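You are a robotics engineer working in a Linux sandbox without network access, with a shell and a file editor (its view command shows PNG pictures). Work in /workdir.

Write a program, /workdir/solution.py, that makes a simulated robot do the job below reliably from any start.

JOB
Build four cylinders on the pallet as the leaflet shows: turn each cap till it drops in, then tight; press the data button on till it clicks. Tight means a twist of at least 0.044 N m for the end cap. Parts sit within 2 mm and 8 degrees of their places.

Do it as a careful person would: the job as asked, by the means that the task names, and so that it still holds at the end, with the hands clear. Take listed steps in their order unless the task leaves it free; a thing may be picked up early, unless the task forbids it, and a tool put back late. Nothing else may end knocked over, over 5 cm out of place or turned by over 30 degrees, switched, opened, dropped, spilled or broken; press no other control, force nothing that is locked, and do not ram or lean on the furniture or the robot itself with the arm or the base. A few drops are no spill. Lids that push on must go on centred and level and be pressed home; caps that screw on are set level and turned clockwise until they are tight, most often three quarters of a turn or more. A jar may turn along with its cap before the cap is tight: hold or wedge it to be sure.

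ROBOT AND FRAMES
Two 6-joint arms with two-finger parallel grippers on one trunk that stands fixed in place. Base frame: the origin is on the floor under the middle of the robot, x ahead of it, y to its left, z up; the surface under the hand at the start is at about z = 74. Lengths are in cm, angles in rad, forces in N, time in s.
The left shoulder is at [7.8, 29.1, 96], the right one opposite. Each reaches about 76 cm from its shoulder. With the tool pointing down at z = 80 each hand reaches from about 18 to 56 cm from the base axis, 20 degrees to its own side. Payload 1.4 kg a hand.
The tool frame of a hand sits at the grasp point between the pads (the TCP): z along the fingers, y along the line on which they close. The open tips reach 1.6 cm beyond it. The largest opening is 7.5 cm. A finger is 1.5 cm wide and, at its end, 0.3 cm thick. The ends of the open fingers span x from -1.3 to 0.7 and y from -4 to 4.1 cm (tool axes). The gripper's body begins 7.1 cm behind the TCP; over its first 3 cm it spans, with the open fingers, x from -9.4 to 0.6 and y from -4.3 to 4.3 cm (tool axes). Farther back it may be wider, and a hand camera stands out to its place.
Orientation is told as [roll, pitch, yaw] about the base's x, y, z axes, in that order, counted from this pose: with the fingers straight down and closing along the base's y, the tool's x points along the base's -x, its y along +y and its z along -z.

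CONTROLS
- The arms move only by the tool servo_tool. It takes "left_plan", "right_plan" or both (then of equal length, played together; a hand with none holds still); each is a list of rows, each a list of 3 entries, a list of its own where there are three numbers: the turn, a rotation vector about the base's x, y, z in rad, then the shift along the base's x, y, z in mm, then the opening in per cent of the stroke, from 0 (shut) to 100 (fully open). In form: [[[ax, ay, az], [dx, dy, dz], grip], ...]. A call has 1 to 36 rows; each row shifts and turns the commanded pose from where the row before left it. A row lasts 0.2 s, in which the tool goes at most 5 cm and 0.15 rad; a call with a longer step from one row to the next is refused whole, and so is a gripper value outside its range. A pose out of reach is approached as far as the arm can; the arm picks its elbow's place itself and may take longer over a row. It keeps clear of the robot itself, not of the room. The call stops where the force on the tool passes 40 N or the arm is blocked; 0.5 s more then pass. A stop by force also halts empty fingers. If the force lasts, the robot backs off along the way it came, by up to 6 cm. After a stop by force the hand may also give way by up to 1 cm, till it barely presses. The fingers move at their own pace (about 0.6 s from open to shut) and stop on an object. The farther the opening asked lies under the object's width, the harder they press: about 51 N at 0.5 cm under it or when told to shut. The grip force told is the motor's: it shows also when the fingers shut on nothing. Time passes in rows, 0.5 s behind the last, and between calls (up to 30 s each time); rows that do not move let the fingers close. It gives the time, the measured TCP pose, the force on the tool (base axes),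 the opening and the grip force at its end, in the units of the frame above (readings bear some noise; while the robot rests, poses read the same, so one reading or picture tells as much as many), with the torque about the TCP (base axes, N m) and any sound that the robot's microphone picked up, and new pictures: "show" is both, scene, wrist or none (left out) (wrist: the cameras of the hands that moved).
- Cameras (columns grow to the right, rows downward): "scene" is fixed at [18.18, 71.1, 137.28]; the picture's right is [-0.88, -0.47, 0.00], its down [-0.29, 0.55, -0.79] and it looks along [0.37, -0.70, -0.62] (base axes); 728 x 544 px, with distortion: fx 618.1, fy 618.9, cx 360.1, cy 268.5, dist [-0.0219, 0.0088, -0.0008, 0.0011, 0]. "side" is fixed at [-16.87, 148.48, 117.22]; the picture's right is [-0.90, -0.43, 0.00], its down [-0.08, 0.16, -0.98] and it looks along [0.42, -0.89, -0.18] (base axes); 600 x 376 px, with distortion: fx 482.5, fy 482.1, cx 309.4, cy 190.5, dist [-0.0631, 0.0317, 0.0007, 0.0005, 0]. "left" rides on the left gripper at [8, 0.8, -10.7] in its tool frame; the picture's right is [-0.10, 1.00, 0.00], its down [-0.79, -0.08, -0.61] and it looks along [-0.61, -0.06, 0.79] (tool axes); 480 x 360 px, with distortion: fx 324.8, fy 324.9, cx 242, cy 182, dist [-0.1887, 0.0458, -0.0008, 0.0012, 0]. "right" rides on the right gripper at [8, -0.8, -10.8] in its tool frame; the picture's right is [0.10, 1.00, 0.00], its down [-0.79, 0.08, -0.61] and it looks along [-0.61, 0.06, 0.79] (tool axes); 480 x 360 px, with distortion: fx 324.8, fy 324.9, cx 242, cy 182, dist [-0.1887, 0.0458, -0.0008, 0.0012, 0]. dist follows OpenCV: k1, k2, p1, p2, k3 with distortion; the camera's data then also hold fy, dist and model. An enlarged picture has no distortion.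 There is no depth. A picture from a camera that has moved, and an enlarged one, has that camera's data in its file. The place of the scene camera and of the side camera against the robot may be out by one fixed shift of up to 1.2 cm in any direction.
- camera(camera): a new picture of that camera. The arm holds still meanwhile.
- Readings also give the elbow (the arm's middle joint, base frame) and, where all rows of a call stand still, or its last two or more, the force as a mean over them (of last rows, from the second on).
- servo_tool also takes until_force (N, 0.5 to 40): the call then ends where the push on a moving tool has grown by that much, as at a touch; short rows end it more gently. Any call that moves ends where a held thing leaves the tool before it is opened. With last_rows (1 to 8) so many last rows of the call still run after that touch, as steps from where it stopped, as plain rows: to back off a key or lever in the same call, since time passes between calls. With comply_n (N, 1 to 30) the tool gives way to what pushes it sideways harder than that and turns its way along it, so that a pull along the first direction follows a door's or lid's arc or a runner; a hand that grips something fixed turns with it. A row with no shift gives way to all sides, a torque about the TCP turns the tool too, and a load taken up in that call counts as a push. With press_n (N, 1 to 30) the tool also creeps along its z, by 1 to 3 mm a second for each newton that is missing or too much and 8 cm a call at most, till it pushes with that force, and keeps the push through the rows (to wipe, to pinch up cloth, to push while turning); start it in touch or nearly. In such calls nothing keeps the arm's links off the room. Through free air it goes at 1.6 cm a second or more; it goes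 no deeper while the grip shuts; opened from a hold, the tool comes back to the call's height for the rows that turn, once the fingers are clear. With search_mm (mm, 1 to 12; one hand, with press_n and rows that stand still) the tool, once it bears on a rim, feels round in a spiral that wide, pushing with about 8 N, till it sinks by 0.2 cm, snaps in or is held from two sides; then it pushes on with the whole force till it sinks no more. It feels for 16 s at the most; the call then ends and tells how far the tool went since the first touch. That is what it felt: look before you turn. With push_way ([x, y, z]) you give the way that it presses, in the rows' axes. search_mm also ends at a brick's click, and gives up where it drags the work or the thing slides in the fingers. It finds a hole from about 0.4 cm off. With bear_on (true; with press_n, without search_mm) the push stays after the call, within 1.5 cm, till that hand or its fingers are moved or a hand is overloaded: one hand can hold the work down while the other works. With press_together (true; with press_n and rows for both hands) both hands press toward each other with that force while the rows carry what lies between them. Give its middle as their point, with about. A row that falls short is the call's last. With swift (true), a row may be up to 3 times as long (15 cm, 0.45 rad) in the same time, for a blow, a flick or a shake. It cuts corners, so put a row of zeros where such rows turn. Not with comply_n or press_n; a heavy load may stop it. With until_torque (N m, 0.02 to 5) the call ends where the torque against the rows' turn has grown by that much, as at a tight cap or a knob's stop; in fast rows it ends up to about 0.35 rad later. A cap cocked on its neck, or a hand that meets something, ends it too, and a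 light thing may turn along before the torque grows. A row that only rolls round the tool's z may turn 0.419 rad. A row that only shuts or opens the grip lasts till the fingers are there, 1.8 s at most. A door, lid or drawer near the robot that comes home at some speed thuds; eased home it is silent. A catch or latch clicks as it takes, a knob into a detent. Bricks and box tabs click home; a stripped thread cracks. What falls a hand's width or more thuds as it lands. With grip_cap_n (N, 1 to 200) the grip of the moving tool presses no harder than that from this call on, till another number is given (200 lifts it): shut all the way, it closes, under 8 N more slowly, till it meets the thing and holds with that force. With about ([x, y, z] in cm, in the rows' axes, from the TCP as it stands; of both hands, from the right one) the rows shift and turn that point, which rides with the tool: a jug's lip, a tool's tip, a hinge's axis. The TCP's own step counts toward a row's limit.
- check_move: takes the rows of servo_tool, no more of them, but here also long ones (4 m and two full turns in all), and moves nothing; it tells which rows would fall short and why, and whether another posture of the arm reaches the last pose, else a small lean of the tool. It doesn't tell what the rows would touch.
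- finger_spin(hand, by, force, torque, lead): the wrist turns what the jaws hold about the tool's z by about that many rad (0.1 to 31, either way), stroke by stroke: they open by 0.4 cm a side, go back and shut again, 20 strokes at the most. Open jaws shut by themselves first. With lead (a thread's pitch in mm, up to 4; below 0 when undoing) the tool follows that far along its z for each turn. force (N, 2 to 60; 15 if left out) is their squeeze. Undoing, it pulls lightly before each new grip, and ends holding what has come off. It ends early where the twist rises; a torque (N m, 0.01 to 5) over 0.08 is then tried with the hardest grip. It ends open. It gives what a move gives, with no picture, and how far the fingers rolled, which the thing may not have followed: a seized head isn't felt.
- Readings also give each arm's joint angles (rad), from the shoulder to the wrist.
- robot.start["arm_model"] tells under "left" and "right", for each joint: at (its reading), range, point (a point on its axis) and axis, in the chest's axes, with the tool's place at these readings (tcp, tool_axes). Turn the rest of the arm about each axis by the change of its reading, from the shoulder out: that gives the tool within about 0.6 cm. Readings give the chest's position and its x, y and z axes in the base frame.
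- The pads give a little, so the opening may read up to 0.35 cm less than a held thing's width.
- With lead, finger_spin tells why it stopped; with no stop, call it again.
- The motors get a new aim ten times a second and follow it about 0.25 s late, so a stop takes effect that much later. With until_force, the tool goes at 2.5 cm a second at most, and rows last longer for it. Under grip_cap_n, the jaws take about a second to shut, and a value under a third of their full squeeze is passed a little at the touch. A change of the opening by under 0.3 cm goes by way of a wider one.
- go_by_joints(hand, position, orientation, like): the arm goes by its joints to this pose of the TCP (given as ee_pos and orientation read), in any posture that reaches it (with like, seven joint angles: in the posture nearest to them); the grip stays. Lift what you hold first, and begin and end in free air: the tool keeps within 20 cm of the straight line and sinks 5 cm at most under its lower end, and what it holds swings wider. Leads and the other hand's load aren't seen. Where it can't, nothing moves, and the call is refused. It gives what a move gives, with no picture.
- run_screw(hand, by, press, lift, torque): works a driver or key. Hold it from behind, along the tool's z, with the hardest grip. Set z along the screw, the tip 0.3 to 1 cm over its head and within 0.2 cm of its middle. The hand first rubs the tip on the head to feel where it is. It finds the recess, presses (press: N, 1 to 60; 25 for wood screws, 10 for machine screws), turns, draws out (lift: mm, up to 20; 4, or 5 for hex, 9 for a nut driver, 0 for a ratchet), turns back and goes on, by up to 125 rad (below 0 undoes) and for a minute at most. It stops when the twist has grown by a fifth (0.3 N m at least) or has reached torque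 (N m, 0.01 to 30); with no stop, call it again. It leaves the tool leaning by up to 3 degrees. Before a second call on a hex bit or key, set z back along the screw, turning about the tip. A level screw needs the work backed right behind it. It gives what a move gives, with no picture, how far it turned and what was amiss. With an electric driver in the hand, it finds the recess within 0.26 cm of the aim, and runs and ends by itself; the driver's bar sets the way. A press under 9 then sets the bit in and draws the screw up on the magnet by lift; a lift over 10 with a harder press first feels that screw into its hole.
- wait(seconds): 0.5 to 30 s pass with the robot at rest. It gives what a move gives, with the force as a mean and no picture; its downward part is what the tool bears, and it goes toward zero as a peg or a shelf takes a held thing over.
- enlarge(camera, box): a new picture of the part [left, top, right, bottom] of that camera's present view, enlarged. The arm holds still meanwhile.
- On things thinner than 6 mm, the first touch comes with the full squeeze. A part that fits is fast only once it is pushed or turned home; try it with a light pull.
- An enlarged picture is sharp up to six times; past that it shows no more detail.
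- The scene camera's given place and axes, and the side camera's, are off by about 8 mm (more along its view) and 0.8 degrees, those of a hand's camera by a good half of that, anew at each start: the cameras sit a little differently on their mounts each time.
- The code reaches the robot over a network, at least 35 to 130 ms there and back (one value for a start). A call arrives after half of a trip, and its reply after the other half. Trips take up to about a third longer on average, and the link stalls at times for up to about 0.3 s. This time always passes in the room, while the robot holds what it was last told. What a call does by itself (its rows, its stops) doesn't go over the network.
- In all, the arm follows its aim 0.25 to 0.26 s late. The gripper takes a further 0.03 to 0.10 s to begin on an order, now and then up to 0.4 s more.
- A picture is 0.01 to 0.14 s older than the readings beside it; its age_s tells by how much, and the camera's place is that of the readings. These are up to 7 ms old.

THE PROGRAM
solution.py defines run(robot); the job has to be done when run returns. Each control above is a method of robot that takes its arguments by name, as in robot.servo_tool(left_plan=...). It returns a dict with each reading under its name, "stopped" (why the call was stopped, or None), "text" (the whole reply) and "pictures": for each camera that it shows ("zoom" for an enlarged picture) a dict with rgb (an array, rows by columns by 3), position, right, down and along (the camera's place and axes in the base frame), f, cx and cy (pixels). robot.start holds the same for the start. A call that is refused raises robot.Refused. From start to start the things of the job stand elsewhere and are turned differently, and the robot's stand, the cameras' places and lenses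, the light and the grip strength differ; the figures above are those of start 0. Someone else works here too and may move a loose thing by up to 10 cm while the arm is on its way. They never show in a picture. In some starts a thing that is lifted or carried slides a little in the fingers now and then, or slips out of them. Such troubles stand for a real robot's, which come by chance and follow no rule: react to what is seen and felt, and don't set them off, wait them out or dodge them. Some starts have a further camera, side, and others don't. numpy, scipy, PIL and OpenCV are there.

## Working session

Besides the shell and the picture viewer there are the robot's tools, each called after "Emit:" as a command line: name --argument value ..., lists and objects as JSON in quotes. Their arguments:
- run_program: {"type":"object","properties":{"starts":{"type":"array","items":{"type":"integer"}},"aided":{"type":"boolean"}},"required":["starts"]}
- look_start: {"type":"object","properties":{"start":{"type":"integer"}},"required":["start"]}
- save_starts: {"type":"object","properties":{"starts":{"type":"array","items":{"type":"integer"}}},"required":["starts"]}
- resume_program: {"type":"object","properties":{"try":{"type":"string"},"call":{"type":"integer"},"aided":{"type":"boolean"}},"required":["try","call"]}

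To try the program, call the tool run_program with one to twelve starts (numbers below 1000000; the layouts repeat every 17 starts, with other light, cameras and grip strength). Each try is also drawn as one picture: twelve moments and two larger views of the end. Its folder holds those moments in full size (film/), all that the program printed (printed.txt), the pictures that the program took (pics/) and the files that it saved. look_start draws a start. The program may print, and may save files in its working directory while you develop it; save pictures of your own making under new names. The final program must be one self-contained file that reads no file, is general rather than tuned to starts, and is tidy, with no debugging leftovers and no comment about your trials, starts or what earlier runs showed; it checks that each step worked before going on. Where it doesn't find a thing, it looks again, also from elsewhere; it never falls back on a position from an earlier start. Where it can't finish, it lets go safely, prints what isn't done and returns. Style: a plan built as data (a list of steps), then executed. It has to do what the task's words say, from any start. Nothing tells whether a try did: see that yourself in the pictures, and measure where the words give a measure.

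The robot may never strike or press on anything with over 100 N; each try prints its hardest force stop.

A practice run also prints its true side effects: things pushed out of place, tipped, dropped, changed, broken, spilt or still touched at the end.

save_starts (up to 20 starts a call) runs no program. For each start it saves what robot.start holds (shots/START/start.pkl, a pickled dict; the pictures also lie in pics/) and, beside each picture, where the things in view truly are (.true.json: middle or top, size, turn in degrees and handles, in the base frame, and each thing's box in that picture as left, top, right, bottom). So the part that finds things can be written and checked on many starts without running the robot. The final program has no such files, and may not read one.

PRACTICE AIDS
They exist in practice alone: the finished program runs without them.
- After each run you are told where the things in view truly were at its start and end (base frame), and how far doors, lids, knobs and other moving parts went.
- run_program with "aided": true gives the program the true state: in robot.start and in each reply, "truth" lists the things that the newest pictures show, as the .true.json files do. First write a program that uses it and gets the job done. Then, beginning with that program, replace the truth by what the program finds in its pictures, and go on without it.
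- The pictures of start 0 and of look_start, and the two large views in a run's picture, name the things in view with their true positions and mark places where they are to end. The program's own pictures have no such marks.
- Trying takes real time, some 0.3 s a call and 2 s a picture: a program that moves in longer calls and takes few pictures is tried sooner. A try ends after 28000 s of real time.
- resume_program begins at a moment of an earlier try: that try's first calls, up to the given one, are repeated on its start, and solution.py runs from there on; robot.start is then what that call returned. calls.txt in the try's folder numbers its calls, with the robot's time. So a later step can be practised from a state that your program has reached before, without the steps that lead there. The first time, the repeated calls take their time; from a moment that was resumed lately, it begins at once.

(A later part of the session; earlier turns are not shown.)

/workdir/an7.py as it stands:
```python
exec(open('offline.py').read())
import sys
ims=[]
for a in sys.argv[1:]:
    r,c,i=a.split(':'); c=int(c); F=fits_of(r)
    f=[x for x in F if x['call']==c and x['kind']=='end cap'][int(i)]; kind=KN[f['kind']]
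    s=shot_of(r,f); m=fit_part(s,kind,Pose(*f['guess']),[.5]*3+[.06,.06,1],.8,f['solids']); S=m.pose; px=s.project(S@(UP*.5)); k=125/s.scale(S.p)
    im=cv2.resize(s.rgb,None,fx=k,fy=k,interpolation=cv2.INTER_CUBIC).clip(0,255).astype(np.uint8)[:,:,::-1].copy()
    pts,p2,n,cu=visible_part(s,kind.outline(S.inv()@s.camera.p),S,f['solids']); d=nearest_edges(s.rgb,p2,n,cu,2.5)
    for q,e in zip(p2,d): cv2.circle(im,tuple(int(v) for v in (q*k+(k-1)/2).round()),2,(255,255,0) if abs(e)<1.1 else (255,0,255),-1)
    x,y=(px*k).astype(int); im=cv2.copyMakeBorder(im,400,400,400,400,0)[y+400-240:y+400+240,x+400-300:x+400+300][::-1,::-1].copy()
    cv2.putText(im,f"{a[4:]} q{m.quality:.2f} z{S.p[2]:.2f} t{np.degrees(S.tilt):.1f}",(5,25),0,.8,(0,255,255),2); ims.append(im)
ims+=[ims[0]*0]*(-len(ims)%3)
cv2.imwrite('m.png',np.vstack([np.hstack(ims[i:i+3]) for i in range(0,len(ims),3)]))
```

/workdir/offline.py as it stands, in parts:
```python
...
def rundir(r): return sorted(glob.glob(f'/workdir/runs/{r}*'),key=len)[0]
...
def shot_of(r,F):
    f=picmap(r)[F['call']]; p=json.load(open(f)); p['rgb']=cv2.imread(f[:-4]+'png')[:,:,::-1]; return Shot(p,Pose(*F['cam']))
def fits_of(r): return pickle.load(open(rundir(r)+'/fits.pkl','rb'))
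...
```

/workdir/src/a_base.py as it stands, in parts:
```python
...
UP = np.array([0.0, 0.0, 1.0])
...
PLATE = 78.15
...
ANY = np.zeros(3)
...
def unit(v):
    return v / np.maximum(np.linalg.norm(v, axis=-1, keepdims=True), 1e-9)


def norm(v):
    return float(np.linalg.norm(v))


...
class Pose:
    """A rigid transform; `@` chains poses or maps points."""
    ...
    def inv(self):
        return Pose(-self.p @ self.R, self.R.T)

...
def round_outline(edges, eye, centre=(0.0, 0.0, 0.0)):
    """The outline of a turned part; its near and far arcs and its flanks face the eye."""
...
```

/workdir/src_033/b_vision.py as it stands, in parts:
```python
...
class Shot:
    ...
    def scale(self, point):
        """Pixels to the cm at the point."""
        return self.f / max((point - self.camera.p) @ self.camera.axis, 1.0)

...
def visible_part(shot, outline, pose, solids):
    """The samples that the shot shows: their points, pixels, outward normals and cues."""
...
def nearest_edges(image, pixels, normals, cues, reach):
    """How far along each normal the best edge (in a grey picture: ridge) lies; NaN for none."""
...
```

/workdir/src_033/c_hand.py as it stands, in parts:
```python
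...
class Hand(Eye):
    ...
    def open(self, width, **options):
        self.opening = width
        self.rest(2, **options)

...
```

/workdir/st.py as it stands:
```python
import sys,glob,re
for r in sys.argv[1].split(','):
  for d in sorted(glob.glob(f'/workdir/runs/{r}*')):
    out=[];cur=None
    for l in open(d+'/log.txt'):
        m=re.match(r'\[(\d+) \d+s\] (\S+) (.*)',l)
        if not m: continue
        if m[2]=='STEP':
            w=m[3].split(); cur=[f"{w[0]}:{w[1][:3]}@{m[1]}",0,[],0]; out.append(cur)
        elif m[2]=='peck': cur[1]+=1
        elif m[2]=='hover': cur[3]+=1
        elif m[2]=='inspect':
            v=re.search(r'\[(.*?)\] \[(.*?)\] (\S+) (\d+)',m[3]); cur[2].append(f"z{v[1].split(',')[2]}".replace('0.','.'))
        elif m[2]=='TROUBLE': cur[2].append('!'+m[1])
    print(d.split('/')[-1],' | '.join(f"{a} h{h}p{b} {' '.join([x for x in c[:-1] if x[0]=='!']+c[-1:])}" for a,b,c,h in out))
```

```bash
cd /workdir; grep -E "STEP|laid|unpinched|inspect|turned|TROUBLE|regrip|lifted|hover|FREE|6N|LOAD|TQ|pressed" runs/035_start5/log.txt | sed -E 's/end cap //; s/ [0-9]+s\]/]/; s/; the commanded.*//' | awk '/inspect/{if(p!~/unpinched|laid/){p=$0;next}} {print; p=$0}' | cut -c1-210
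```

```text
[610] STEP 15 at pocket 1
[626] hover [-0.28,0.41,0.52] [0.07,0.38] [0.0,0.0,0.0]
[629] hover [-0.02,-0.17,0.46] [-0.16,0.03] [0.0,0.0,0.0]
[632] hover [0.21,-0.02,0.32] [-0.13,-0.14] [0.0,0.0,0.0]
[635] hover [0.01,-0.11,0.45] [0.03,0.04] [0.0,0.0,0.0]
[637] laid barrel 41.7,-3.3 z78.7 y-171 t0 cap 41.7,-3.3 z80.4 y-90 t0
[639] inspect [0.06,-0.05,0.54] [-0.17,-0.83] 0.71 82 barrel 41.7,-3.3 z78.7 y-171 t0 cap 41.7,-3.3 z80.4 y-90 t0
[643] regrip 3.84 [-0.02,0.12,-0.03] 2.43 barrel 41.7,-3.3 z78.7 y-171 t0 cap 41.9,-3.3 z80.4 y-90 t2
[644] lifted 3.84 barrel 41.7,-3.3 z78.7 y-171 t0 cap 41.7,-3.5 z80.7 y-90 t1
[650] hover [0.05,0.37,1.08] [-1.16,0.02] [0.0,0.0,0.0]
[653] hover [0.0,-0.16,0.4] [0.43,0.14] [0.0,0.0,0.0]
[656] hover [0.12,-0.03,0.47] [0.05,-0.3] [0.0,0.0,0.0]
[658] laid barrel 41.7,-3.3 z78.7 y-171 t0 cap 41.9,-3.3 z80.3 y-120 t5
[660] inspect [0.15,0.01,0.54] [-4.65,-1.39] 0.82 82 barrel 41.7,-3.3 z78.7 y-171 t0 cap 41.9,-3.3 z80.3 y-120 t5
[668] unpinched barrel 41.7,-3.4 z78.7 y-170 t0 cap 41.7,-3.3 z80.3 y-118 t4
[675] unpinched barrel 41.7,-3.3 z78.7 y-170 t0 cap 41.7,-3.3 z80.3 y-118 t4
[677] inspect [-0.03,0.1,0.4] [-3.19,-3.01] 0.79 82 barrel 41.7,-3.3 z78.7 y-170 t0 cap 41.7,-3.3 z80.3 y-118 t4
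[683] regrip 3.84 [0.05,0.03,-0.14] 2.28 barrel 41.7,-3.3 z78.7 y-170 t0 cap 41.7,-3.3 z80.3 y-118 t4
[684] lifted 3.84 barrel 41.6,-3.3 z78.7 y-170 t0 cap 41.5,-3.4 z80.5 y-118 t4
[690] hover [-0.15,0.23,0.89] [-0.23,0.03] [0.0,0.0,0.0]
[693] hover [-0.03,0.27,0.56] [-0.1,0.02] [0.0,0.0,0.0]
[696] hover [0.08,-0.13,0.41] [0.25,0.25] [0.0,0.0,0.0]
[699] hover [0.11,-0.15,0.39] [-0.28,-0.01] [0.0,0.0,0.0]
[702] hover [0.07,-0.03,0.54] [0.11,-0.18] [0.0,0.0,0.0]
[704] laid barrel 41.6,-3.3 z78.7 y-170 t0 cap 41.8,-3.3 z80.3 y-148 t5
[706] inspect [0.04,0.02,0.49] [-5.98,0.68] 0.81 80 barrel 41.6,-3.3 z78.7 y-170 t0 cap 41.8,-3.3 z80.3 y-148 t5
[714] unpinched barrel 41.6,-3.3 z78.7 y-170 t0 cap 41.7,-3.4 z80.3 y-148 t5
[722] unpinched barrel 41.7,-3.4 z78.7 y-170 t0 cap 41.9,-3.4 z80.3 y-144 t5
[724] inspect [0.2,-0.16,0.46] [-4.66,0.56] 0.76 82 barrel 41.7,-3.4 z78.7 y-170 t0 cap 41.9,-3.4 z80.3 y-144 t5
[729] regrip 3.89 [-0.01,-0.03,-0.08] 2.35 barrel 41.7,-3.2 z78.8 y-172 t1 cap 42.0,-3.0 z80.4 y-142 t4
[730] lifted 3.89 barrel 41.7,-3.2 z78.7 y-172 t0 cap 41.9,-3.2 z80.6 y-142 t4
[736] hover [0.03,-0.01,0.74] [0.21,-0.46] [0.0,0.0,0.0]
[738] laid barrel 41.7,-3.2 z78.7 y-172 t0 cap 41.7,-3.1 z80.4 y-53 t0
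[740] inspect [0.03,0.01,0.6] [-0.48,-1.06] 0.7 80 barrel 41.7,-3.2 z78.7 y-172 t0 cap 41.7,-3.1 z80.4 y-53 t0
[745] regrip 3.89 [-0.04,-0.04,-0.35] 2.49 barrel 41.7,-3.2 z78.7 y-171 t0 cap 41.8,-3.1 z80.4 y-52 t1
[746] lifted 3.89 barrel 41.7,-3.3 z78.7 y-171 t0 cap 41.6,-3.3 z80.7 y-52 t0
[752] hover [0.12,0.34,1.37] [-0.71,0.08] [0.0,0.0,0.0]
[755] hover [-0.1,-0.04,0.48] [-0.24,0.04] [0.0,0.0,0.0]
[757] laid barrel 41.7,-3.4 z78.7 y-170 t0 cap 41.5,-3.2 z80.4 y-74 t6
[759] inspect [-0.3,0.12,0.45] [4.54,-2.54] 0.71 82 barrel 41.7,-3.4 z78.7 y-170 t0 cap 41.5,-3.2 z80.4 y-74 t6
[768] unpinched barrel 41.8,-3.3 z78.7 y-174 t0 cap 41.7,-3.3 z80.3 y-72 t6
[774] unpinched barrel 41.8,-3.3 z78.7 y-174 t0 cap 41.7,-3.3 z80.3 y-72 t6
[776] inspect [-0.23,0.09,0.38] [-0.07,0.21] 0.55 82 barrel 41.8,-3.3 z78.7 y-174 t0 cap 41.7,-3.3 z80.3 y-72 t6
[779] regrip 3.84 [0.08,-0.06,0.07] 2.28 barrel 41.8,-3.3 z78.7 y-171 t0 cap 41.7,-3.3 z80.3 y-69 t6
[780] lifted 3.84 barrel 41.8,-3.3 z78.7 y-171 t0 cap 41.7,-3.4 z80.9 y-69 t6
[786] hover [0.03,0.08,0.71] [-0.05,0.49] [0.0,0.0,0.0]
[788] laid barrel 41.8,-3.3 z78.7 y-171 t0 cap 41.9,-3.2 z80.4 y20 t6
[790] inspect [0.1,0.05,0.54] [-2.86,-5.31] 0.78 82 barrel 41.8,-3.3 z78.7 y-171 t0 cap 41.9,-3.2 z80.4 y20 t6
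[797] unpinched barrel 41.8,-3.3 z78.7 y-171 t0 cap 41.8,-3.1 z80.4 y20 t1
[804] unpinched barrel 41.8,-3.3 z78.7 y-170 t0 cap 41.9,-3.3 z80.3 y23 t6
[806] inspect [0.12,0.12,0.44] [-6.16,-1.82] 0.76 82 barrel 41.8,-3.3 z78.7 y-170 t0 cap 41.9,-3.3 z80.3 y23 t6
[811] regrip 3.89 [0.01,0.05,-0.05] 2.32 barrel 41.8,-3.3 z78.7 y-170 t0 cap 42.0,-3.3 z80.3 y23 t6
[812] lifted 3.89 barrel 41.7,-3.4 z78.7 y-171 t0 cap 41.8,-3.4 z80.6 y23 t5
[818] hover [-0.14,0.17,0.68] [-0.46,0.89] [0.0,0.0,0.0]
[821] hover [0.1,0.02,0.51] [-0.4,0.39] [0.0,0.0,0.0]
[823] laid barrel 41.7,-3.4 z78.7 y-171 t0 cap 41.9,-3.4 z80.3 y-7 t6
[825] inspect [0.05,-0.02,0.47] [-6.52,0.42] 0.91 80 barrel 41.7,-3.4 z78.7 y-171 t0 cap 41.9,-3.4 z80.3 y-7 t6
[835] unpinched barrel 41.7,-3.4 z78.7 y-170 t0 cap 41.9,-3.4 z80.3 y-7 t5
[842] unpinched barrel 41.7,-3.4 z78.7 y-170 t0 cap 41.7,-3.4 z80.0 y-7 t0
[844] inspect [-0.04,-0.16,0.14] [0.14,-0.52] 0.76 82 barrel 41.7,-3.4 z78.7 y-170 t0 cap 41.7,-3.4 z80.0 y-7 t0
[847] FREE 14N .06
[853] pressed 14.0 [-0.43,-0.0,-0.14] [0.4, -0.1, 15.6] 
[854] turned 21.89 [-0.44,-0.06,-0.15] [1.7, 2.3, 15.1] [-0.12, 0.06, 0.07] barrel 41.8,-3.4 z78.7 y-171 t0 cap 41.8,-3.4 z80.0 y-30 t0 None
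[855] 6N
[861] pressed 6.0 [0.04,-0.11,0.04] [6.4, 4.7, 7.0] 
[862] turned 18.58 [-0.16,-0.24,-0.05] [-1.1, -2.1, 6.3] [0.02, 0.08, 0.05] barrel 41.7,-3.4 z78.7 y-172 t0 cap 41.7,-3.4 z80.0 y-47 t0 None
[863] turned 38.19 [-0.41,-0.3,-0.02] [1.2, -0.2, 8.0] [0.04, 0.01, 0.1] barrel 41.7,-3.3 z78.7 y-176 t0 cap 41.7,-3.2 z80.0 y-58 t0 None
[864] turned 57.42 [-0.72,-0.4,-0.06] [-2.4, -3.7, 7.8] [0.07, 0.04, 0.06] barrel 41.7,-3.2 z78.7 y-178 t0 cap 41.7,-3.2 z80.0 y-60 t1 None
[865] LOAD 10.0
[871] pressed 10.0 [-0.25,-0.0,-0.12] [-3.5, -2.0, 11.2] 
[872] turned 13.39 [-0.07,0.06,-0.12] [-5.8, -3.1, 10.2] [-0.08, -0.17, 0.08] barrel 41.8,-3.3 z78.7 y-180 t1 cap 41.8,-3.3 z80.0 y-62 t1 None
[873] turned 28.12 [0.19,0.09,-0.08] [2.1, 1.9, 10.0] [-0.09, -0.03, 0.02] barrel 41.8,-3.3 z78.7 y180 t1 cap 41.8,-3.3 z80.0 y-62 t1 None
[874] LOAD 14.0
[880] pressed 14.0 [-0.0,-0.22,-0.13] [-3.3, -3.0, 12.8] 
[881] turned 12.91 [-0.15,-0.1,-0.08] [-1.4, -1.5, 13.6] [0.02, 0.03, 0.12] barrel 41.8,-3.2 z78.7 y172 t0 cap 41.8,-3.2 z80.0 y-71 t0 None
[882] turned 29.24 [-0.05,-0.14,-0.1] [0.2, -1.6, 13.8] [0.03, -0.04, 0.08] barrel 41.7,-3.2 z78.7 y169 t0 cap 41.8,-3.3 z80.0 y-73 t0 None
[883] LOAD 20.0
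[889] pressed 20.0 [-0.34,0.08,-0.21] [2.5, 1.8, 21.6] 
[890] turned 13.18 [-0.19,-0.0,-0.21] [1.6, 1.8, 21.6] [-0.1, 0.07, 0.13] barrel 41.7,-3.3 z78.7 y165 t0 cap 41.7,-3.3 z80.0 y-77 t0 None
[891] turned 28.92 [-0.01,-0.03,-0.2] [1.1, 0.7, 19.3] [0.02, 0.02, 0.16] barrel 41.7,-3.3 z78.7 y163 t0 cap 41.7,-3.3 z80.0 y-80 t0 None
[892] TQ 0.1
[898] pressed 14.0 [-0.21,-0.0,-0.12] [1.8, 1.6, 14.4] 
[899] turned 3.31 [-0.07,0.15,0.22] [1.0, 1.4, -0.1] [0.0, -0.02, 0.02] barrel 41.8,-3.3 z78.7 y160 t0 cap 41.8,-3.3 z80.0 y-83 t0 stopped in row 3 (right hand): the torque grew by the amount asked
[900] TQ 0.14
[906] pressed 14.0 [-0.28,-0.11,-0.16] [-4.3, -3.4, 15.4] 
[907] turned 21.86 [-0.33,-0.2,-0.15] [-3.8, -2.6, 14.9] [0.1, -0.01, 0.19] barrel 41.8,-3.3 z78.7 y139 t0 cap 41.8,-3.3 z80.0 y-104 t0 None
[908] TQ 0.2
[914] pressed 14.0 [-0.36,-0.02,-0.16] [-2.7, -2.1, 15.2] 
[915] turned 21.79 [-0.16,-0.13,-0.11] [2.9, 1.7, 15.4] [0.0, 0.1, 0.08] barrel 41.8,-3.3 z78.7 y132 t0 cap 41.8,-3.3 z80.0 y-110 t0 None
[916] STEP 17 at pocket 3
[932] hover [-0.0,-0.09,0.43] [-0.15,0.22] [0.0,0.0,0.0]
[934] laid barrel 41.7,-14.4 z78.7 y-176 t0 cap 41.7,-14.4 z80.0 y121 t0
[936] inspect [0.04,-0.1,0.16] [-0.15,-0.68] 0.79 82 barrel 41.7,-14.4 z78.7 y-176 t0 cap 41.7,-14.4 z80.0 y121 t0
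[939] STEP 19 at pocket 4
[956] hover [-0.17,0.17,0.59] [-0.04,-0.11] [0.0,0.0,0.0]
[959] hover [-0.07,-0.03,0.37] [0.04,-0.17] [0.0,0.0,0.0]
[961] laid barrel 35.2,-3.3 z78.7 y171 t0 cap 35.1,-3.1 z80.4 y-171 t0
[963] inspect [-0.02,0.01,0.5] [0.45,-1.07] 0.73 82 barrel 35.2,-3.3 z78.7 y171 t0 cap 35.1,-3.1 z80.4 y-171 t0
[965] regrip 3.84 [-0.07,0.01,-0.13] 2.38 barrel 35.2,-3.3 z78.7 y171 t0 cap 35.2,-3.1 z80.4 y-172 t1
[966] lifted 3.84 barrel 35.1,-3.4 z78.7 y170 t0 cap 35.0,-3.3 z80.7 y-172 t0
[972] hover [0.04,0.29,1.16] [-1.42,-0.54] [0.0,0.0,0.0]
[975] hover [0.08,-0.04,0.51] [0.11,-0.19] [0.0,0.0,0.0]
[977] laid barrel 35.1,-3.3 z78.7 y170 t0 cap 35.3,-3.3 z80.4 y158 t6
[979] inspect [0.09,-0.11,0.52] [-5.18,-3.68] 0.76 80 barrel 35.1,-3.3 z78.7 y170 t0 cap 35.3,-3.3 z80.4 y158 t6
[987] unpinched barrel 35.2,-3.3 z78.7 y171 t0 cap 35.2,-3.2 z80.3 y157 t5
[994] unpinched barrel 35.1,-3.2 z78.7 y171 t0 cap 35.3,-3.1 z80.4 y155 t6
[996] inspect [0.01,0.1,0.52] [-5.33,-3.54] 0.73 82 barrel 35.1,-3.2 z78.7 y171 t0 cap 35.3,-3.1 z80.4 y155 t6
[1001] regrip 3.88 [0.08,0.09,-0.19] 2.39 barrel 35.1,-3.2 z78.7 y171 t0 cap 35.2,-3.1 z80.3 y155 t6
[1002] lifted 3.88 barrel 35.0,-3.3 z78.7 y170 t0 cap 35.1,-3.2 z80.7 y155 t6
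[1008] hover [0.03,0.18,0.78] [-1.3,0.46] [0.0,0.0,0.0]
[1011] hover [-0.09,-0.09,0.19] [0.35,0.18] [0.0,0.0,0.0]
[1014] hover [0.06,-0.06,0.44] [0.03,-0.13] [0.0,0.0,0.0]
[1016] laid barrel 35.0,-3.3 z78.7 y170 t0 cap 35.2,-3.3 z80.3 y126 t6
[1018] inspect [-0.02,-0.02,0.48] [-4.54,-0.89] 0.79 80 barrel 35.0,-3.3 z78.7 y170 t0 cap 35.2,-3.3 z80.3 y126 t6
[1026] unpinched barrel 35.0,-3.2 z78.7 y170 t0 cap 35.2,-3.2 z80.3 y125 t6
[1033] unpinched barrel 35.1,-3.3 z78.7 y167 t0 cap 35.2,-3.2 z80.3 y124 t6
[1035] inspect [0.2,-0.05,0.47] [-4.91,-2.61] 0.79 82 barrel 35.1,-3.3 z78.7 y167 t0 cap 35.2,-3.2 z80.3 y124 t6
[1041] regrip 3.84 [0.15,0.12,0.02] 2.36 barrel 35.1,-3.1 z78.8 y170 t1 cap 35.2,-3.0 z80.4 y125 t6
[1042] lifted 3.84 barrel 35.0,-3.3 z78.7 y167 t0 cap 35.0,-3.2 z80.7 y125 t5
[1048] hover [-0.12,0.11,0.62] [-0.78,0.76] [0.0,0.0,0.0]
[1051] hover [0.11,0.06,0.61] [0.04,-0.09] [0.0,0.0,0.0]
[1054] hover [0.1,-0.06,0.33] [0.0,-0.17] [0.0,0.0,0.0]
[1056] laid barrel 35.0,-3.3 z78.7 y167 t0 cap 35.2,-3.3 z80.3 y95 t6
[1058] inspect [-0.02,-0.07,0.51] [-4.91,1.52] 0.8 80 barrel 35.0,-3.3 z78.7 y167 t0 cap 35.2,-3.3 z80.3 y95 t6
[1066] unpinched barrel 35.0,-3.2 z78.7 y167 t0 cap 35.2,-3.2 z80.3 y96 t5
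[1074] unpinched barrel 35.2,-3.2 z78.7 y167 t0 cap 35.2,-3.2 z80.0 y96 t0
[1076] inspect [0.08,-0.07,0.14] [0.07,-0.63] 0.77 82 barrel 35.2,-3.2 z78.7 y167 t0 cap 35.2,-3.2 z80.0 y96 t0
```

```bash
cd /workdir; python3 an7.py 035_start5:660:0 035_start5:677:0 035_start5:825:0 035_start5:1058:0 035_start5:724:0 035_start5:776:0
```

```text
(no output)
```

View /workdir/m.png

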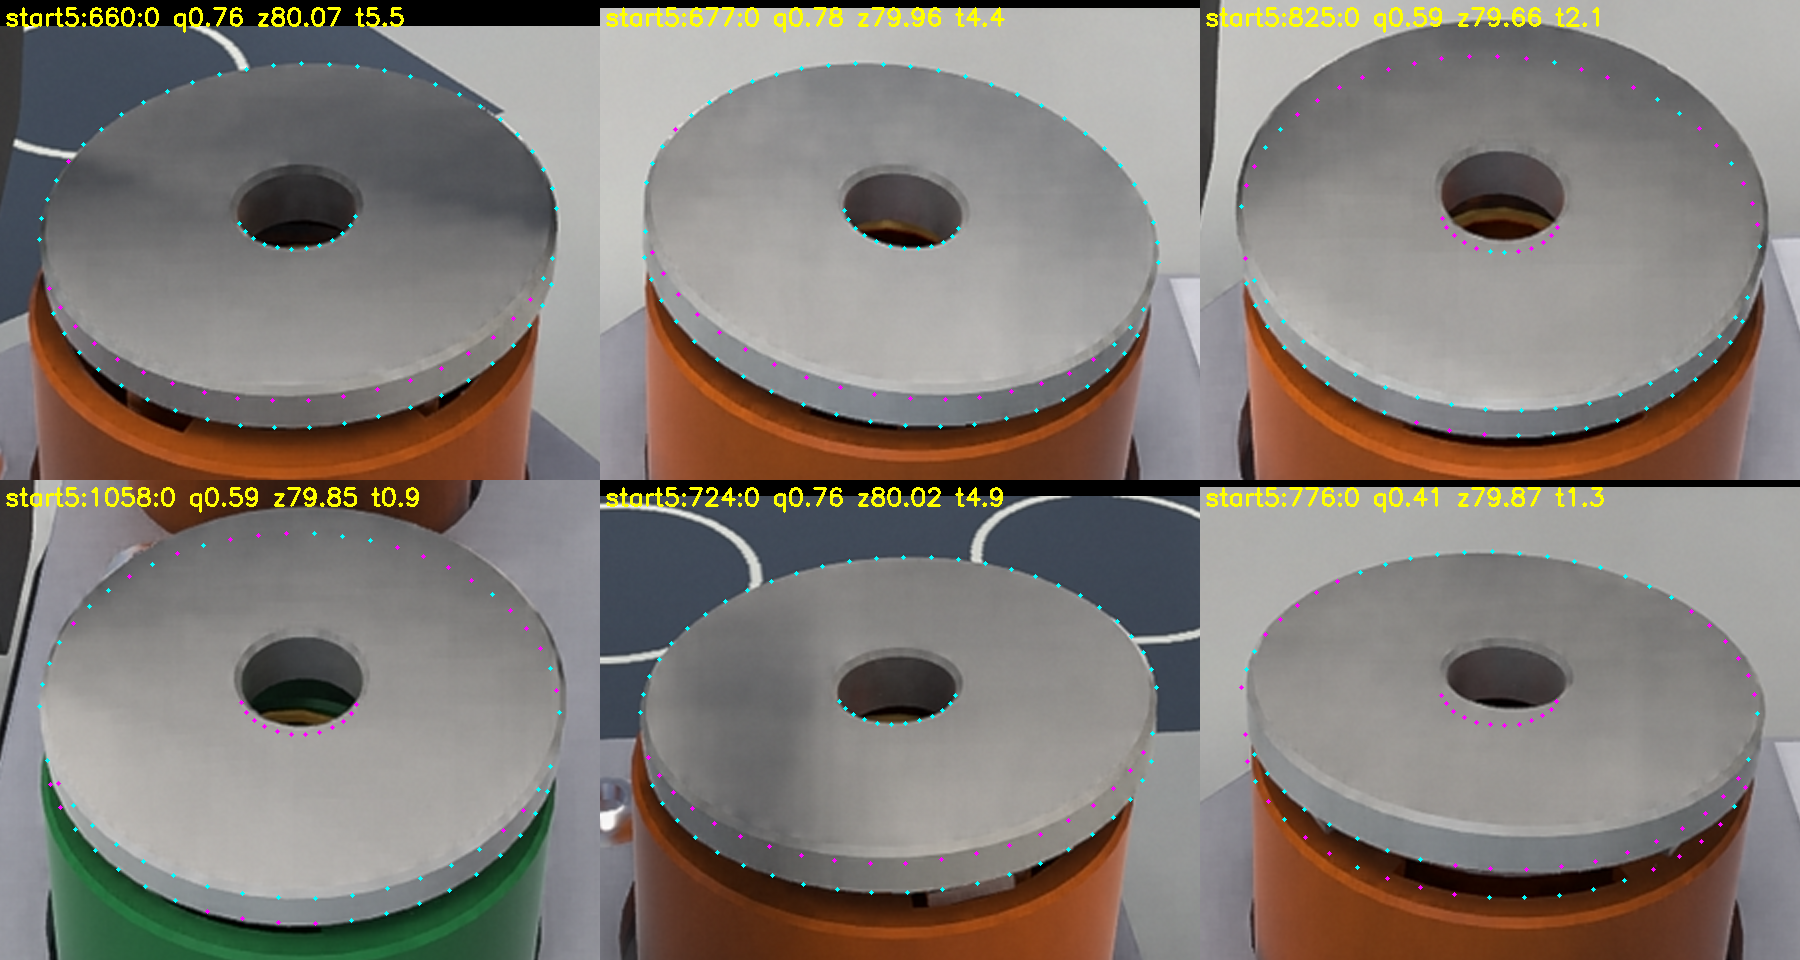

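```bash
cd /workdir; cat > geo5.py <<'EOF'
exec(open('offline.py').read())
import re
from scipy.optimize import least_squares
D=[]
for r in ('034_start5','035_start5','033_start7'):
    F=fits_of(r)
    for l in open(rundir(r)+'/log.txt'):
        m=re.match(r'\[(\d+) .*inspect end cap \[([-\d.,]+)\] \[([-\d.,]+)\] ([\d.]+)',l)
        if not m: continue
        c=int(m[1]); off=eval(m[2]); q=float(m[4])
        if r=='033_start7': ok=1140<=c<=1164; z=1.43
        else:
            t=re.search(r'cap [-\d.,]+ z([\d.]+) y-?\d+ t(\d+)',l)
            if not t or t[2]!='0': continue
            ok=True; z=1.43 if t[1]=='80.0' else 1.82
        if ok and q>.68:
            f=max((x for x in F if x['call']==c and x['kind']=='end cap'),key=lambda x:x['q']); D.append((r,f,z,off))
print(len(D))
obs=[]
E=(("far",2.0,0.79,ANY),("near",2.0,0.8,ANY),("near",2.0,0.5,ANY),("near",0.464,0.8,ANY))
for r,f,z,off in D:
    s=shot_of(r,f); P=Pose(*f['pose']); o=[]
    for e in E:
        pts,px,n,cu=visible_part(s,round_outline([e],P.inv()@s.camera.p),P,f['solids'])
        d=nearest_edges(s.rgb,px,n,cu,.04*s.scale(P.p)); k=np.isfinite(d); o.append((px+n*np.nan_to_num(d)[:,None])[k])
    obs.append((s,P,z,o))
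def res(x,show=False):
    g=x[:6]; geo=[(g[0],g[1]),(g[0],g[2]),(g[0],g[3]),(g[4],g[5])]; out=[]
    for i,(s,P,z,o) in enumerate(obs):
        c=x[6+2*i:8+2*i]
        for (R,h),px in zip(geo,o):
            ray=np.c_[(px-s.centre)/s.f,np.ones(len(px))]@s.camera.R.T
            p=s.camera.p+ray*((PLATE+z+h-s.camera.p[2])/ray[:,2:])
            out.append(np.linalg.norm(p[:,:2]-c,axis=1)-R)
    return np.concatenate(out+[[30*(g[2]-.755)]])
x0=np.r_[2,.77,.76,.47,.464,.78,np.concatenate([P.p[:2] for _,P,_,_ in obs])]
R=least_squares(res,x0,loss='soft_l1',f_scale=.015); print(R.x[:6].round(3),np.median(abs(R.fun)))
for i,(r,f,z,off) in enumerate(D):
    s,P,_,_=obs[i]; home=P.p-off; v=unit((P.p-s.camera.p)*[1,1,0]); d=np.r_[R.x[6+2*i:8+2*i],0]-home*[1,1,0]
    print(r,f['call'],z,'along %.2f across %.2f'%(d@v,d@np.cross(UP,v)),'old along %.2f z %.2f'%(np.array(off)@v,off[2]+1.4-z), 'elev %.0f'%np.degrees(np.arcsin(unit(s.camera.p-P.p)[2])))
EOF
python3 geo5.py
```

```text
62
[2.02  0.778 0.755 0.45  0.472 0.77 ] 0.006074789715498241
034_start5 1218 1.82 along 0.01 across -0.01 old along 0.04 z -0.06 elev 51
034_start5 1220 1.82 along 0.01 across -0.01 old along 0.05 z -0.07 elev 51
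034_start5 1223 1.82 along 0.02 across -0.02 old along 0.08 z -0.11 elev 53
034_start5 1755 1.43 along 0.09 across -0.02 old along -0.01 z 0.11 elev 52
034_start5 1759 1.43 along 0.01 across -0.03 old along -0.13 z 0.20 elev 55
034_start5 1762 1.43 along 0.02 across -0.01 old along -0.13 z 0.18 elev 52
034_start5 1770 1.43 along 0.10 across 0.02 old along 0.03 z 0.08 elev 55
034_start5 1773 1.43 along 0.04 across -0.02 old along -0.04 z 0.09 elev 53
034_start5 1781 1.43 along 0.05 across 0.09 old along -0.06 z 0.15 elev 55
034_start5 1784 1.43 along 0.08 across 0.03 old along -0.02 z 0.12 elev 53
034_start5 1789 1.43 along 0.01 across -0.01 old along -0.03 z 0.03 elev 54
034_start5 1828 1.82 along 0.00 across -0.05 old along -0.06 z 0.06 elev 51
034_start5 1830 1.82 along 0.01 across -0.05 old along -0.01 z 0.01 elev 51
034_start5 1833 1.82 along 0.02 across -0.03 old along -0.12 z 0.16 elev 53
034_start5 1855 1.82 along 0.09 across -0.06 old along -0.02 z 0.11 elev 51
034_start5 1857 1.82 along 0.10 across -0.06 old along -0.02 z 0.12 elev 51
034_start5 1860 1.82 along 0.11 across -0.08 old along -0.02 z 0.15 elev 53
034_start5 2042 1.43 along 0.08 across -0.09 old along -0.04 z 0.13 elev 52
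034_start5 2046 1.43 along -0.03 across -0.03 old along -0.14 z 0.14 elev 55
034_start5 2049 1.43 along 0.00 across -0.02 old along -0.13 z 0.14 elev 53
034_start5 2057 1.43 along -0.01 across 0.01 old along -0.04 z 0.03 elev 54
034_start5 2060 1.43 along 0.10 across -0.05 old along -0.02 z 0.14 elev 53
034_start5 2068 1.43 along 0.07 across 0.07 old along -0.08 z 0.18 elev 54
034_start5 2071 1.43 along 0.12 across 0.05 old along -0.02 z 0.16 elev 54
034_start5 2076 1.43 along 0.12 across 0.02 old along 0.00 z 0.12 elev 54
034_start5 2194 1.43 along -0.05 across 0.02 old along -0.18 z 0.16 elev 52
034_start5 2198 1.43 along -0.02 across -0.01 old along -0.13 z 0.14 elev 55
034_start5 2201 1.43 along -0.01 across -0.01 old along -0.17 z 0.18 elev 52
034_start5 2209 1.43 along 0.01 across 0.00 old along 0.00 z -0.01 elev 54
034_start5 2212 1.43 along 0.10 across -0.01 old along 0.00 z 0.10 elev 53
034_start5 2220 1.43 along 0.06 across 0.07 old along -0.02 z 0.10 elev 55
034_start5 2223 1.43 along -0.01 across -0.00 old along -0.03 z 0.02 elev 52
034_start5 2228 1.43 along -0.02 across 0.00 old along -0.04 z 0.03 elev 54
035_start5 639 1.82 along 0.15 across -0.06 old along -0.04 z 0.12 elev 36
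035_start5 740 1.82 along 0.22 across -0.03 old along 0.01 z 0.18 elev 42
035_start5 844 1.43 along -0.00 across 0.02 old along -0.16 z 0.11 elev 40
035_start5 849 1.43 along -0.01 across -0.01 old along -0.10 z 0.11 elev 56
035_start5 852 1.43 along 0.01 across -0.02 old along -0.14 z 0.17 elev 53
035_start5 857 1.43 along 0.02 across -0.00 old along -0.11 z 0.15 elev 53
035_start5 860 1.43 along 0.00 across -0.05 old along -0.15 z 0.19 elev 53
035_start5 867 1.43 along 0.05 across 0.08 old along -0.10 z 0.20 elev 54
035_start5 870 1.43 along 0.09 across 0.09 old along -0.11 z 0.29 elev 54
035_start5 876 1.43 along 0.03 across 0.06 old along 0.01 z 0.01 elev 55
035_start5 879 1.43 along 0.07 across 0.05 old along -0.09 z 0.20 elev 54
035_start5 885 1.43 along 0.05 across 0.08 old along -0.08 z 0.18 elev 54
035_start5 888 1.43 along 0.07 across 0.05 old along -0.09 z 0.22 elev 55
035_start5 894 1.43 along 0.02 across 0.04 old along -0.09 z 0.14 elev 54
035_start5 897 1.43 along 0.06 across 0.05 old along -0.11 z 0.20 elev 54
035_start5 902 1.43 along 0.10 across 0.03 old along -0.05 z 0.18 elev 54
035_start5 905 1.43 along 0.11 across 0.02 old along -0.05 z 0.19 elev 54
035_start5 910 1.43 along 0.07 across 0.09 old along -0.06 z 0.17 elev 53
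035_start5 913 1.43 along 0.11 across 0.03 old along -0.03 z 0.18 elev 55
035_start5 936 1.43 along 0.12 across -0.08 old along -0.08 z 0.13 elev 37
035_start5 963 1.82 along 0.14 across 0.01 old along 0.01 z 0.08 elev 36
035_start5 1076 1.43 along 0.09 across -0.08 old along -0.07 z 0.11 elev 40
033_start7 1140 1.43 along 0.09 across 0.05 old along -0.08 z 0.21 elev 55
033_start7 1143 1.43 along 0.07 across 0.07 old along -0.09 z 0.18 elev 52
033_start7 1148 1.43 along -0.05 across 0.01 old along -0.15 z 0.10 elev 53
033_start7 1151 1.43 along 0.01 across 0.04 old along -0.12 z 0.13 elev 54
033_start7 1156 1.43 along -0.05 across -0.01 old along -0.16 z 0.11 elev 52
033_start7 1159 1.43 along 0.04 across 0.03 old along -0.05 z 0.10 elev 54
033_start7 1164 1.43 along 0.06 across 0.01 old along -0.00 z 0.05 elev 53
```

```bash
cd /workdir
grep -h "grasp err" runs/033_start*/log.txt runs/035*/log.txt | awk '{print $NF}' | python3 -c "
import sys,numpy as np
a=np.array([eval(l) for l in sys.stdin]); print(len(a),a.mean(0),a.std(0)); print(np.percentile(np.hypot(a[:,0],a[:,1]),[25,50,75,90]),np.percentile(a[:,2],[5,25,50,75,95]))"
sed -n '/^\[738/,/^\[746/p' runs/035_start5/log.txt | grep -v "level\|fit " | cut -c1-200; python3 st.py 033 | head -70
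```

```text
210 [-0.0112381   0.02880952  0.07547619] [0.13371751 0.09431463 0.18842458]
[0.08602325 0.12806248 0.19601589 0.25207005] [-0.14 -0.04  0.03  0.16  0.45]
[738 708s]     r 4 d [0.0,0.0,0.0] w [0.0,0.0,0.0] -> [42.11,-2.89,81.8] F [-0.9,-0.4,0.8] T [0.04,0.04,-0.04] g 4.89 0.1  
[738 708s] laid barrel 41.7,-3.2 z78.7 y-172 t0 cap 41.7,-3.1 z80.4 y-53 t0
[740 708s] inspect end cap [0.03,0.01,0.6] [-0.48,-1.06] 0.7 80 barrel 41.7,-3.2 z78.7 y-172 t0 cap 41.7,-3.1 z80.4 y-53 t0
[741 709s]     r 2 d [-0.02,-0.31,0.35] w [0.09,0.01,-0.0] -> [41.9,-3.42,81.47] F [2.6,1.7,-1.6] T [-0.07,0.03,-0.03] g 5.59 0.1  
[741 709s] grasp err [-0.32,-0.22,-0.69]
[742 711s]     r 8 d [0.32,0.22,0.89] w [0.01,-0.01,0.01] -> [42.45,-3.0,82.9] F [0.3,0.7,1.1] T [-0.02,0.02,-0.04] g 5.59 0.0  
[742 711s] grasp err [0.23,0.2,0.74]
[743 713s]     r 8 d [-0.23,-0.2,-0.54] w [-0.01,0.01,-0.0] -> [42.16,-3.17,82.42] F [0.3,-0.4,1.3] T [-0.1,0.07,0.03] g 5.59 0.1  
[743 713s] grasp err [-0.06,0.03,0.26]
[744 714s]     r 1 d [0.0,0.0,-0.26] w [0.0,0.0,0.0] -> [42.23,-3.28,82.21] F [0.1,0.0,0.9] T [-0.01,0.03,-0.02] g 5.59 0.0  
[744 714s] grasp err [0.01,-0.08,0.05]
[745 716s]     r 4 d [0.0,0.0,0.0] w [0.0,0.0,0.0] -> [42.18,-3.24,81.81] F [-0.3,-0.2,0.2] T [0.0,-0.01,0.04] g 3.89 26.3 {'grip_cap_n': 30.0} 
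[745 716s] regrip 3.89 [-0.04,-0.04,-0.35] 2.49 barrel 41.7,-3.2 z78.7 y-171 t0 cap 41.8,-3.1 z80.4 y-52 t1
[746 717s]     r 3 d [0.0,0.0,1.0] w [0.0,0.0,0.0] -> [42.0,-3.38,82.21] F [-0.4,-0.7,-1.0] T [-0.01,0.0,-0.01] g 3.89 26.3  
033_start1 0:fin@0 h0p0  | 1:dat@77 h3p1 z.19 | 2:dat@107 h0p0 z.02 | 3:wid@118 h5p2 z.08 | 4:nar@156 h4p2 z.07 | 5:nar@192 h6p2 z.04 | 6:wid@251 h3p1 !258 z.05 | 7:lar@320 h13p4 !354 z.04 | 8:sma@418 h6p3 z.14 | 9:sma@463 h2p1 z.14 | 10:lar@489 h17p11 !563 z.11 | 11:spr@618 h3p1 z.37 | 12:spr@647 h4p1 z.19 | 13:spr@682 h3p1 z.19 | 14:spr@711 h5p1 z.39 | 15:end@746 h2p1 !799 !819 !839
033_start10 0:fin@0 h0p0  | 1:dat@91 h2p1 z.13 | 2:dat@116 h0p0 z-.0 | 3:wid@127 h4p2 z.09 | 4:nar@162 h2p1 z.01 | 5:nar@189 h6p2 z.14 | 6:wid@247 h2p2 z.02 | 7:lar@279 h2p1 z.11 | 8:sma@317 h9p5 z.13 | 9:sma@398 h20p6 z.2 | 10:lar@496 h10p4 z.15 | 11:spr@557 h0p0 !565 !568 !590
033_start13 0:fin@0 h0p0  | 1:dat@64 h14p3 z.02 | 2:dat@133 h0p0 z.01 | 3:wid@144 h4p2 z.03 | 4:nar@178 h18p6 z.02 | 5:nar@273 h5p2 z.19 | 6:wid@311 h7p3 z.1 | 7:lar@359 h11p6 z.11 | 8:sma@430 h6p2 z.05 | 9:sma@470 h5p2 z.12 | 10:lar@510 h3p1 z.11 | 11:spr@541 h5p2 z.23 | 12:spr@578 h3p1 z.13 | 13:spr@608 h21p7 z.13 | 14:spr@713 h3p1 z.28 | 15:end@742 h2p1 !752 !802 !822
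033_start2 0:fin@0 h0p0  | 1:dat@75 h4p1 z.03 | 2:dat@110 h0p0 z.04 | 3:wid@121 h16p4 z.02 | 4:nar@218 h17p4 z.05 | 5:nar@300 h7p3 !328 z.05 | 6:wid@397 h0p0 !408 !441 !475
033_start5 0:fin@0 h0p0  | 1:dat@73 h2p1 z.15 | 2:dat@98 h0p0 z.04 | 3:wid@109 h4p1 z.15 | 4:nar@143 h2p1 z.04 | 5:nar@170 h10p4 z.1 | 6:wid@231 h7p2 z.11 | 7:lar@277 h8p4 z.31 | 8:sma@331 h6p3 z.29 | 9:sma@375 h7p4 z.14 | 10:lar@425 h6p3 z.36 | 11:spr@468 h3p1 z.52 | 12:spr@497 h3p2 z.24 | 13:spr@529 h6p2 z.19 | 14:spr@571 h1p1 z.44 | 15:end@609 h83p26 !791 !983 !1086
033_start7 0:fin@0 h0p0  | 1:dat@98 h7p1 z.17 | 2:dat@156 h0p0 z.04 | 3:wid@167 h3p1 z.07 | 4:nar@195 h5p3 z.12 | 5:nar@235 h12p4 z.09 | 6:wid@300 h6p2 z.1 | 7:lar@340 h2p1 z.06 | 8:sma@368 h14p5 z.16 | 9:sma@447 h2p1 z.37 | 10:lar@473 h23p12 !562 z.12 | 11:spr@625 h5p1 z.3 | 12:spr@659 h3p1 z.27 | 13:spr@704 h5p2 z.12 | 14:spr@741 h6p1 z.5 | 15:end@779 h64p20 !781 !976 z.18 | 16:end@1136 h0p0 z.08 | 17:end@1164 h5p1 !1211 !1231 !1251
```

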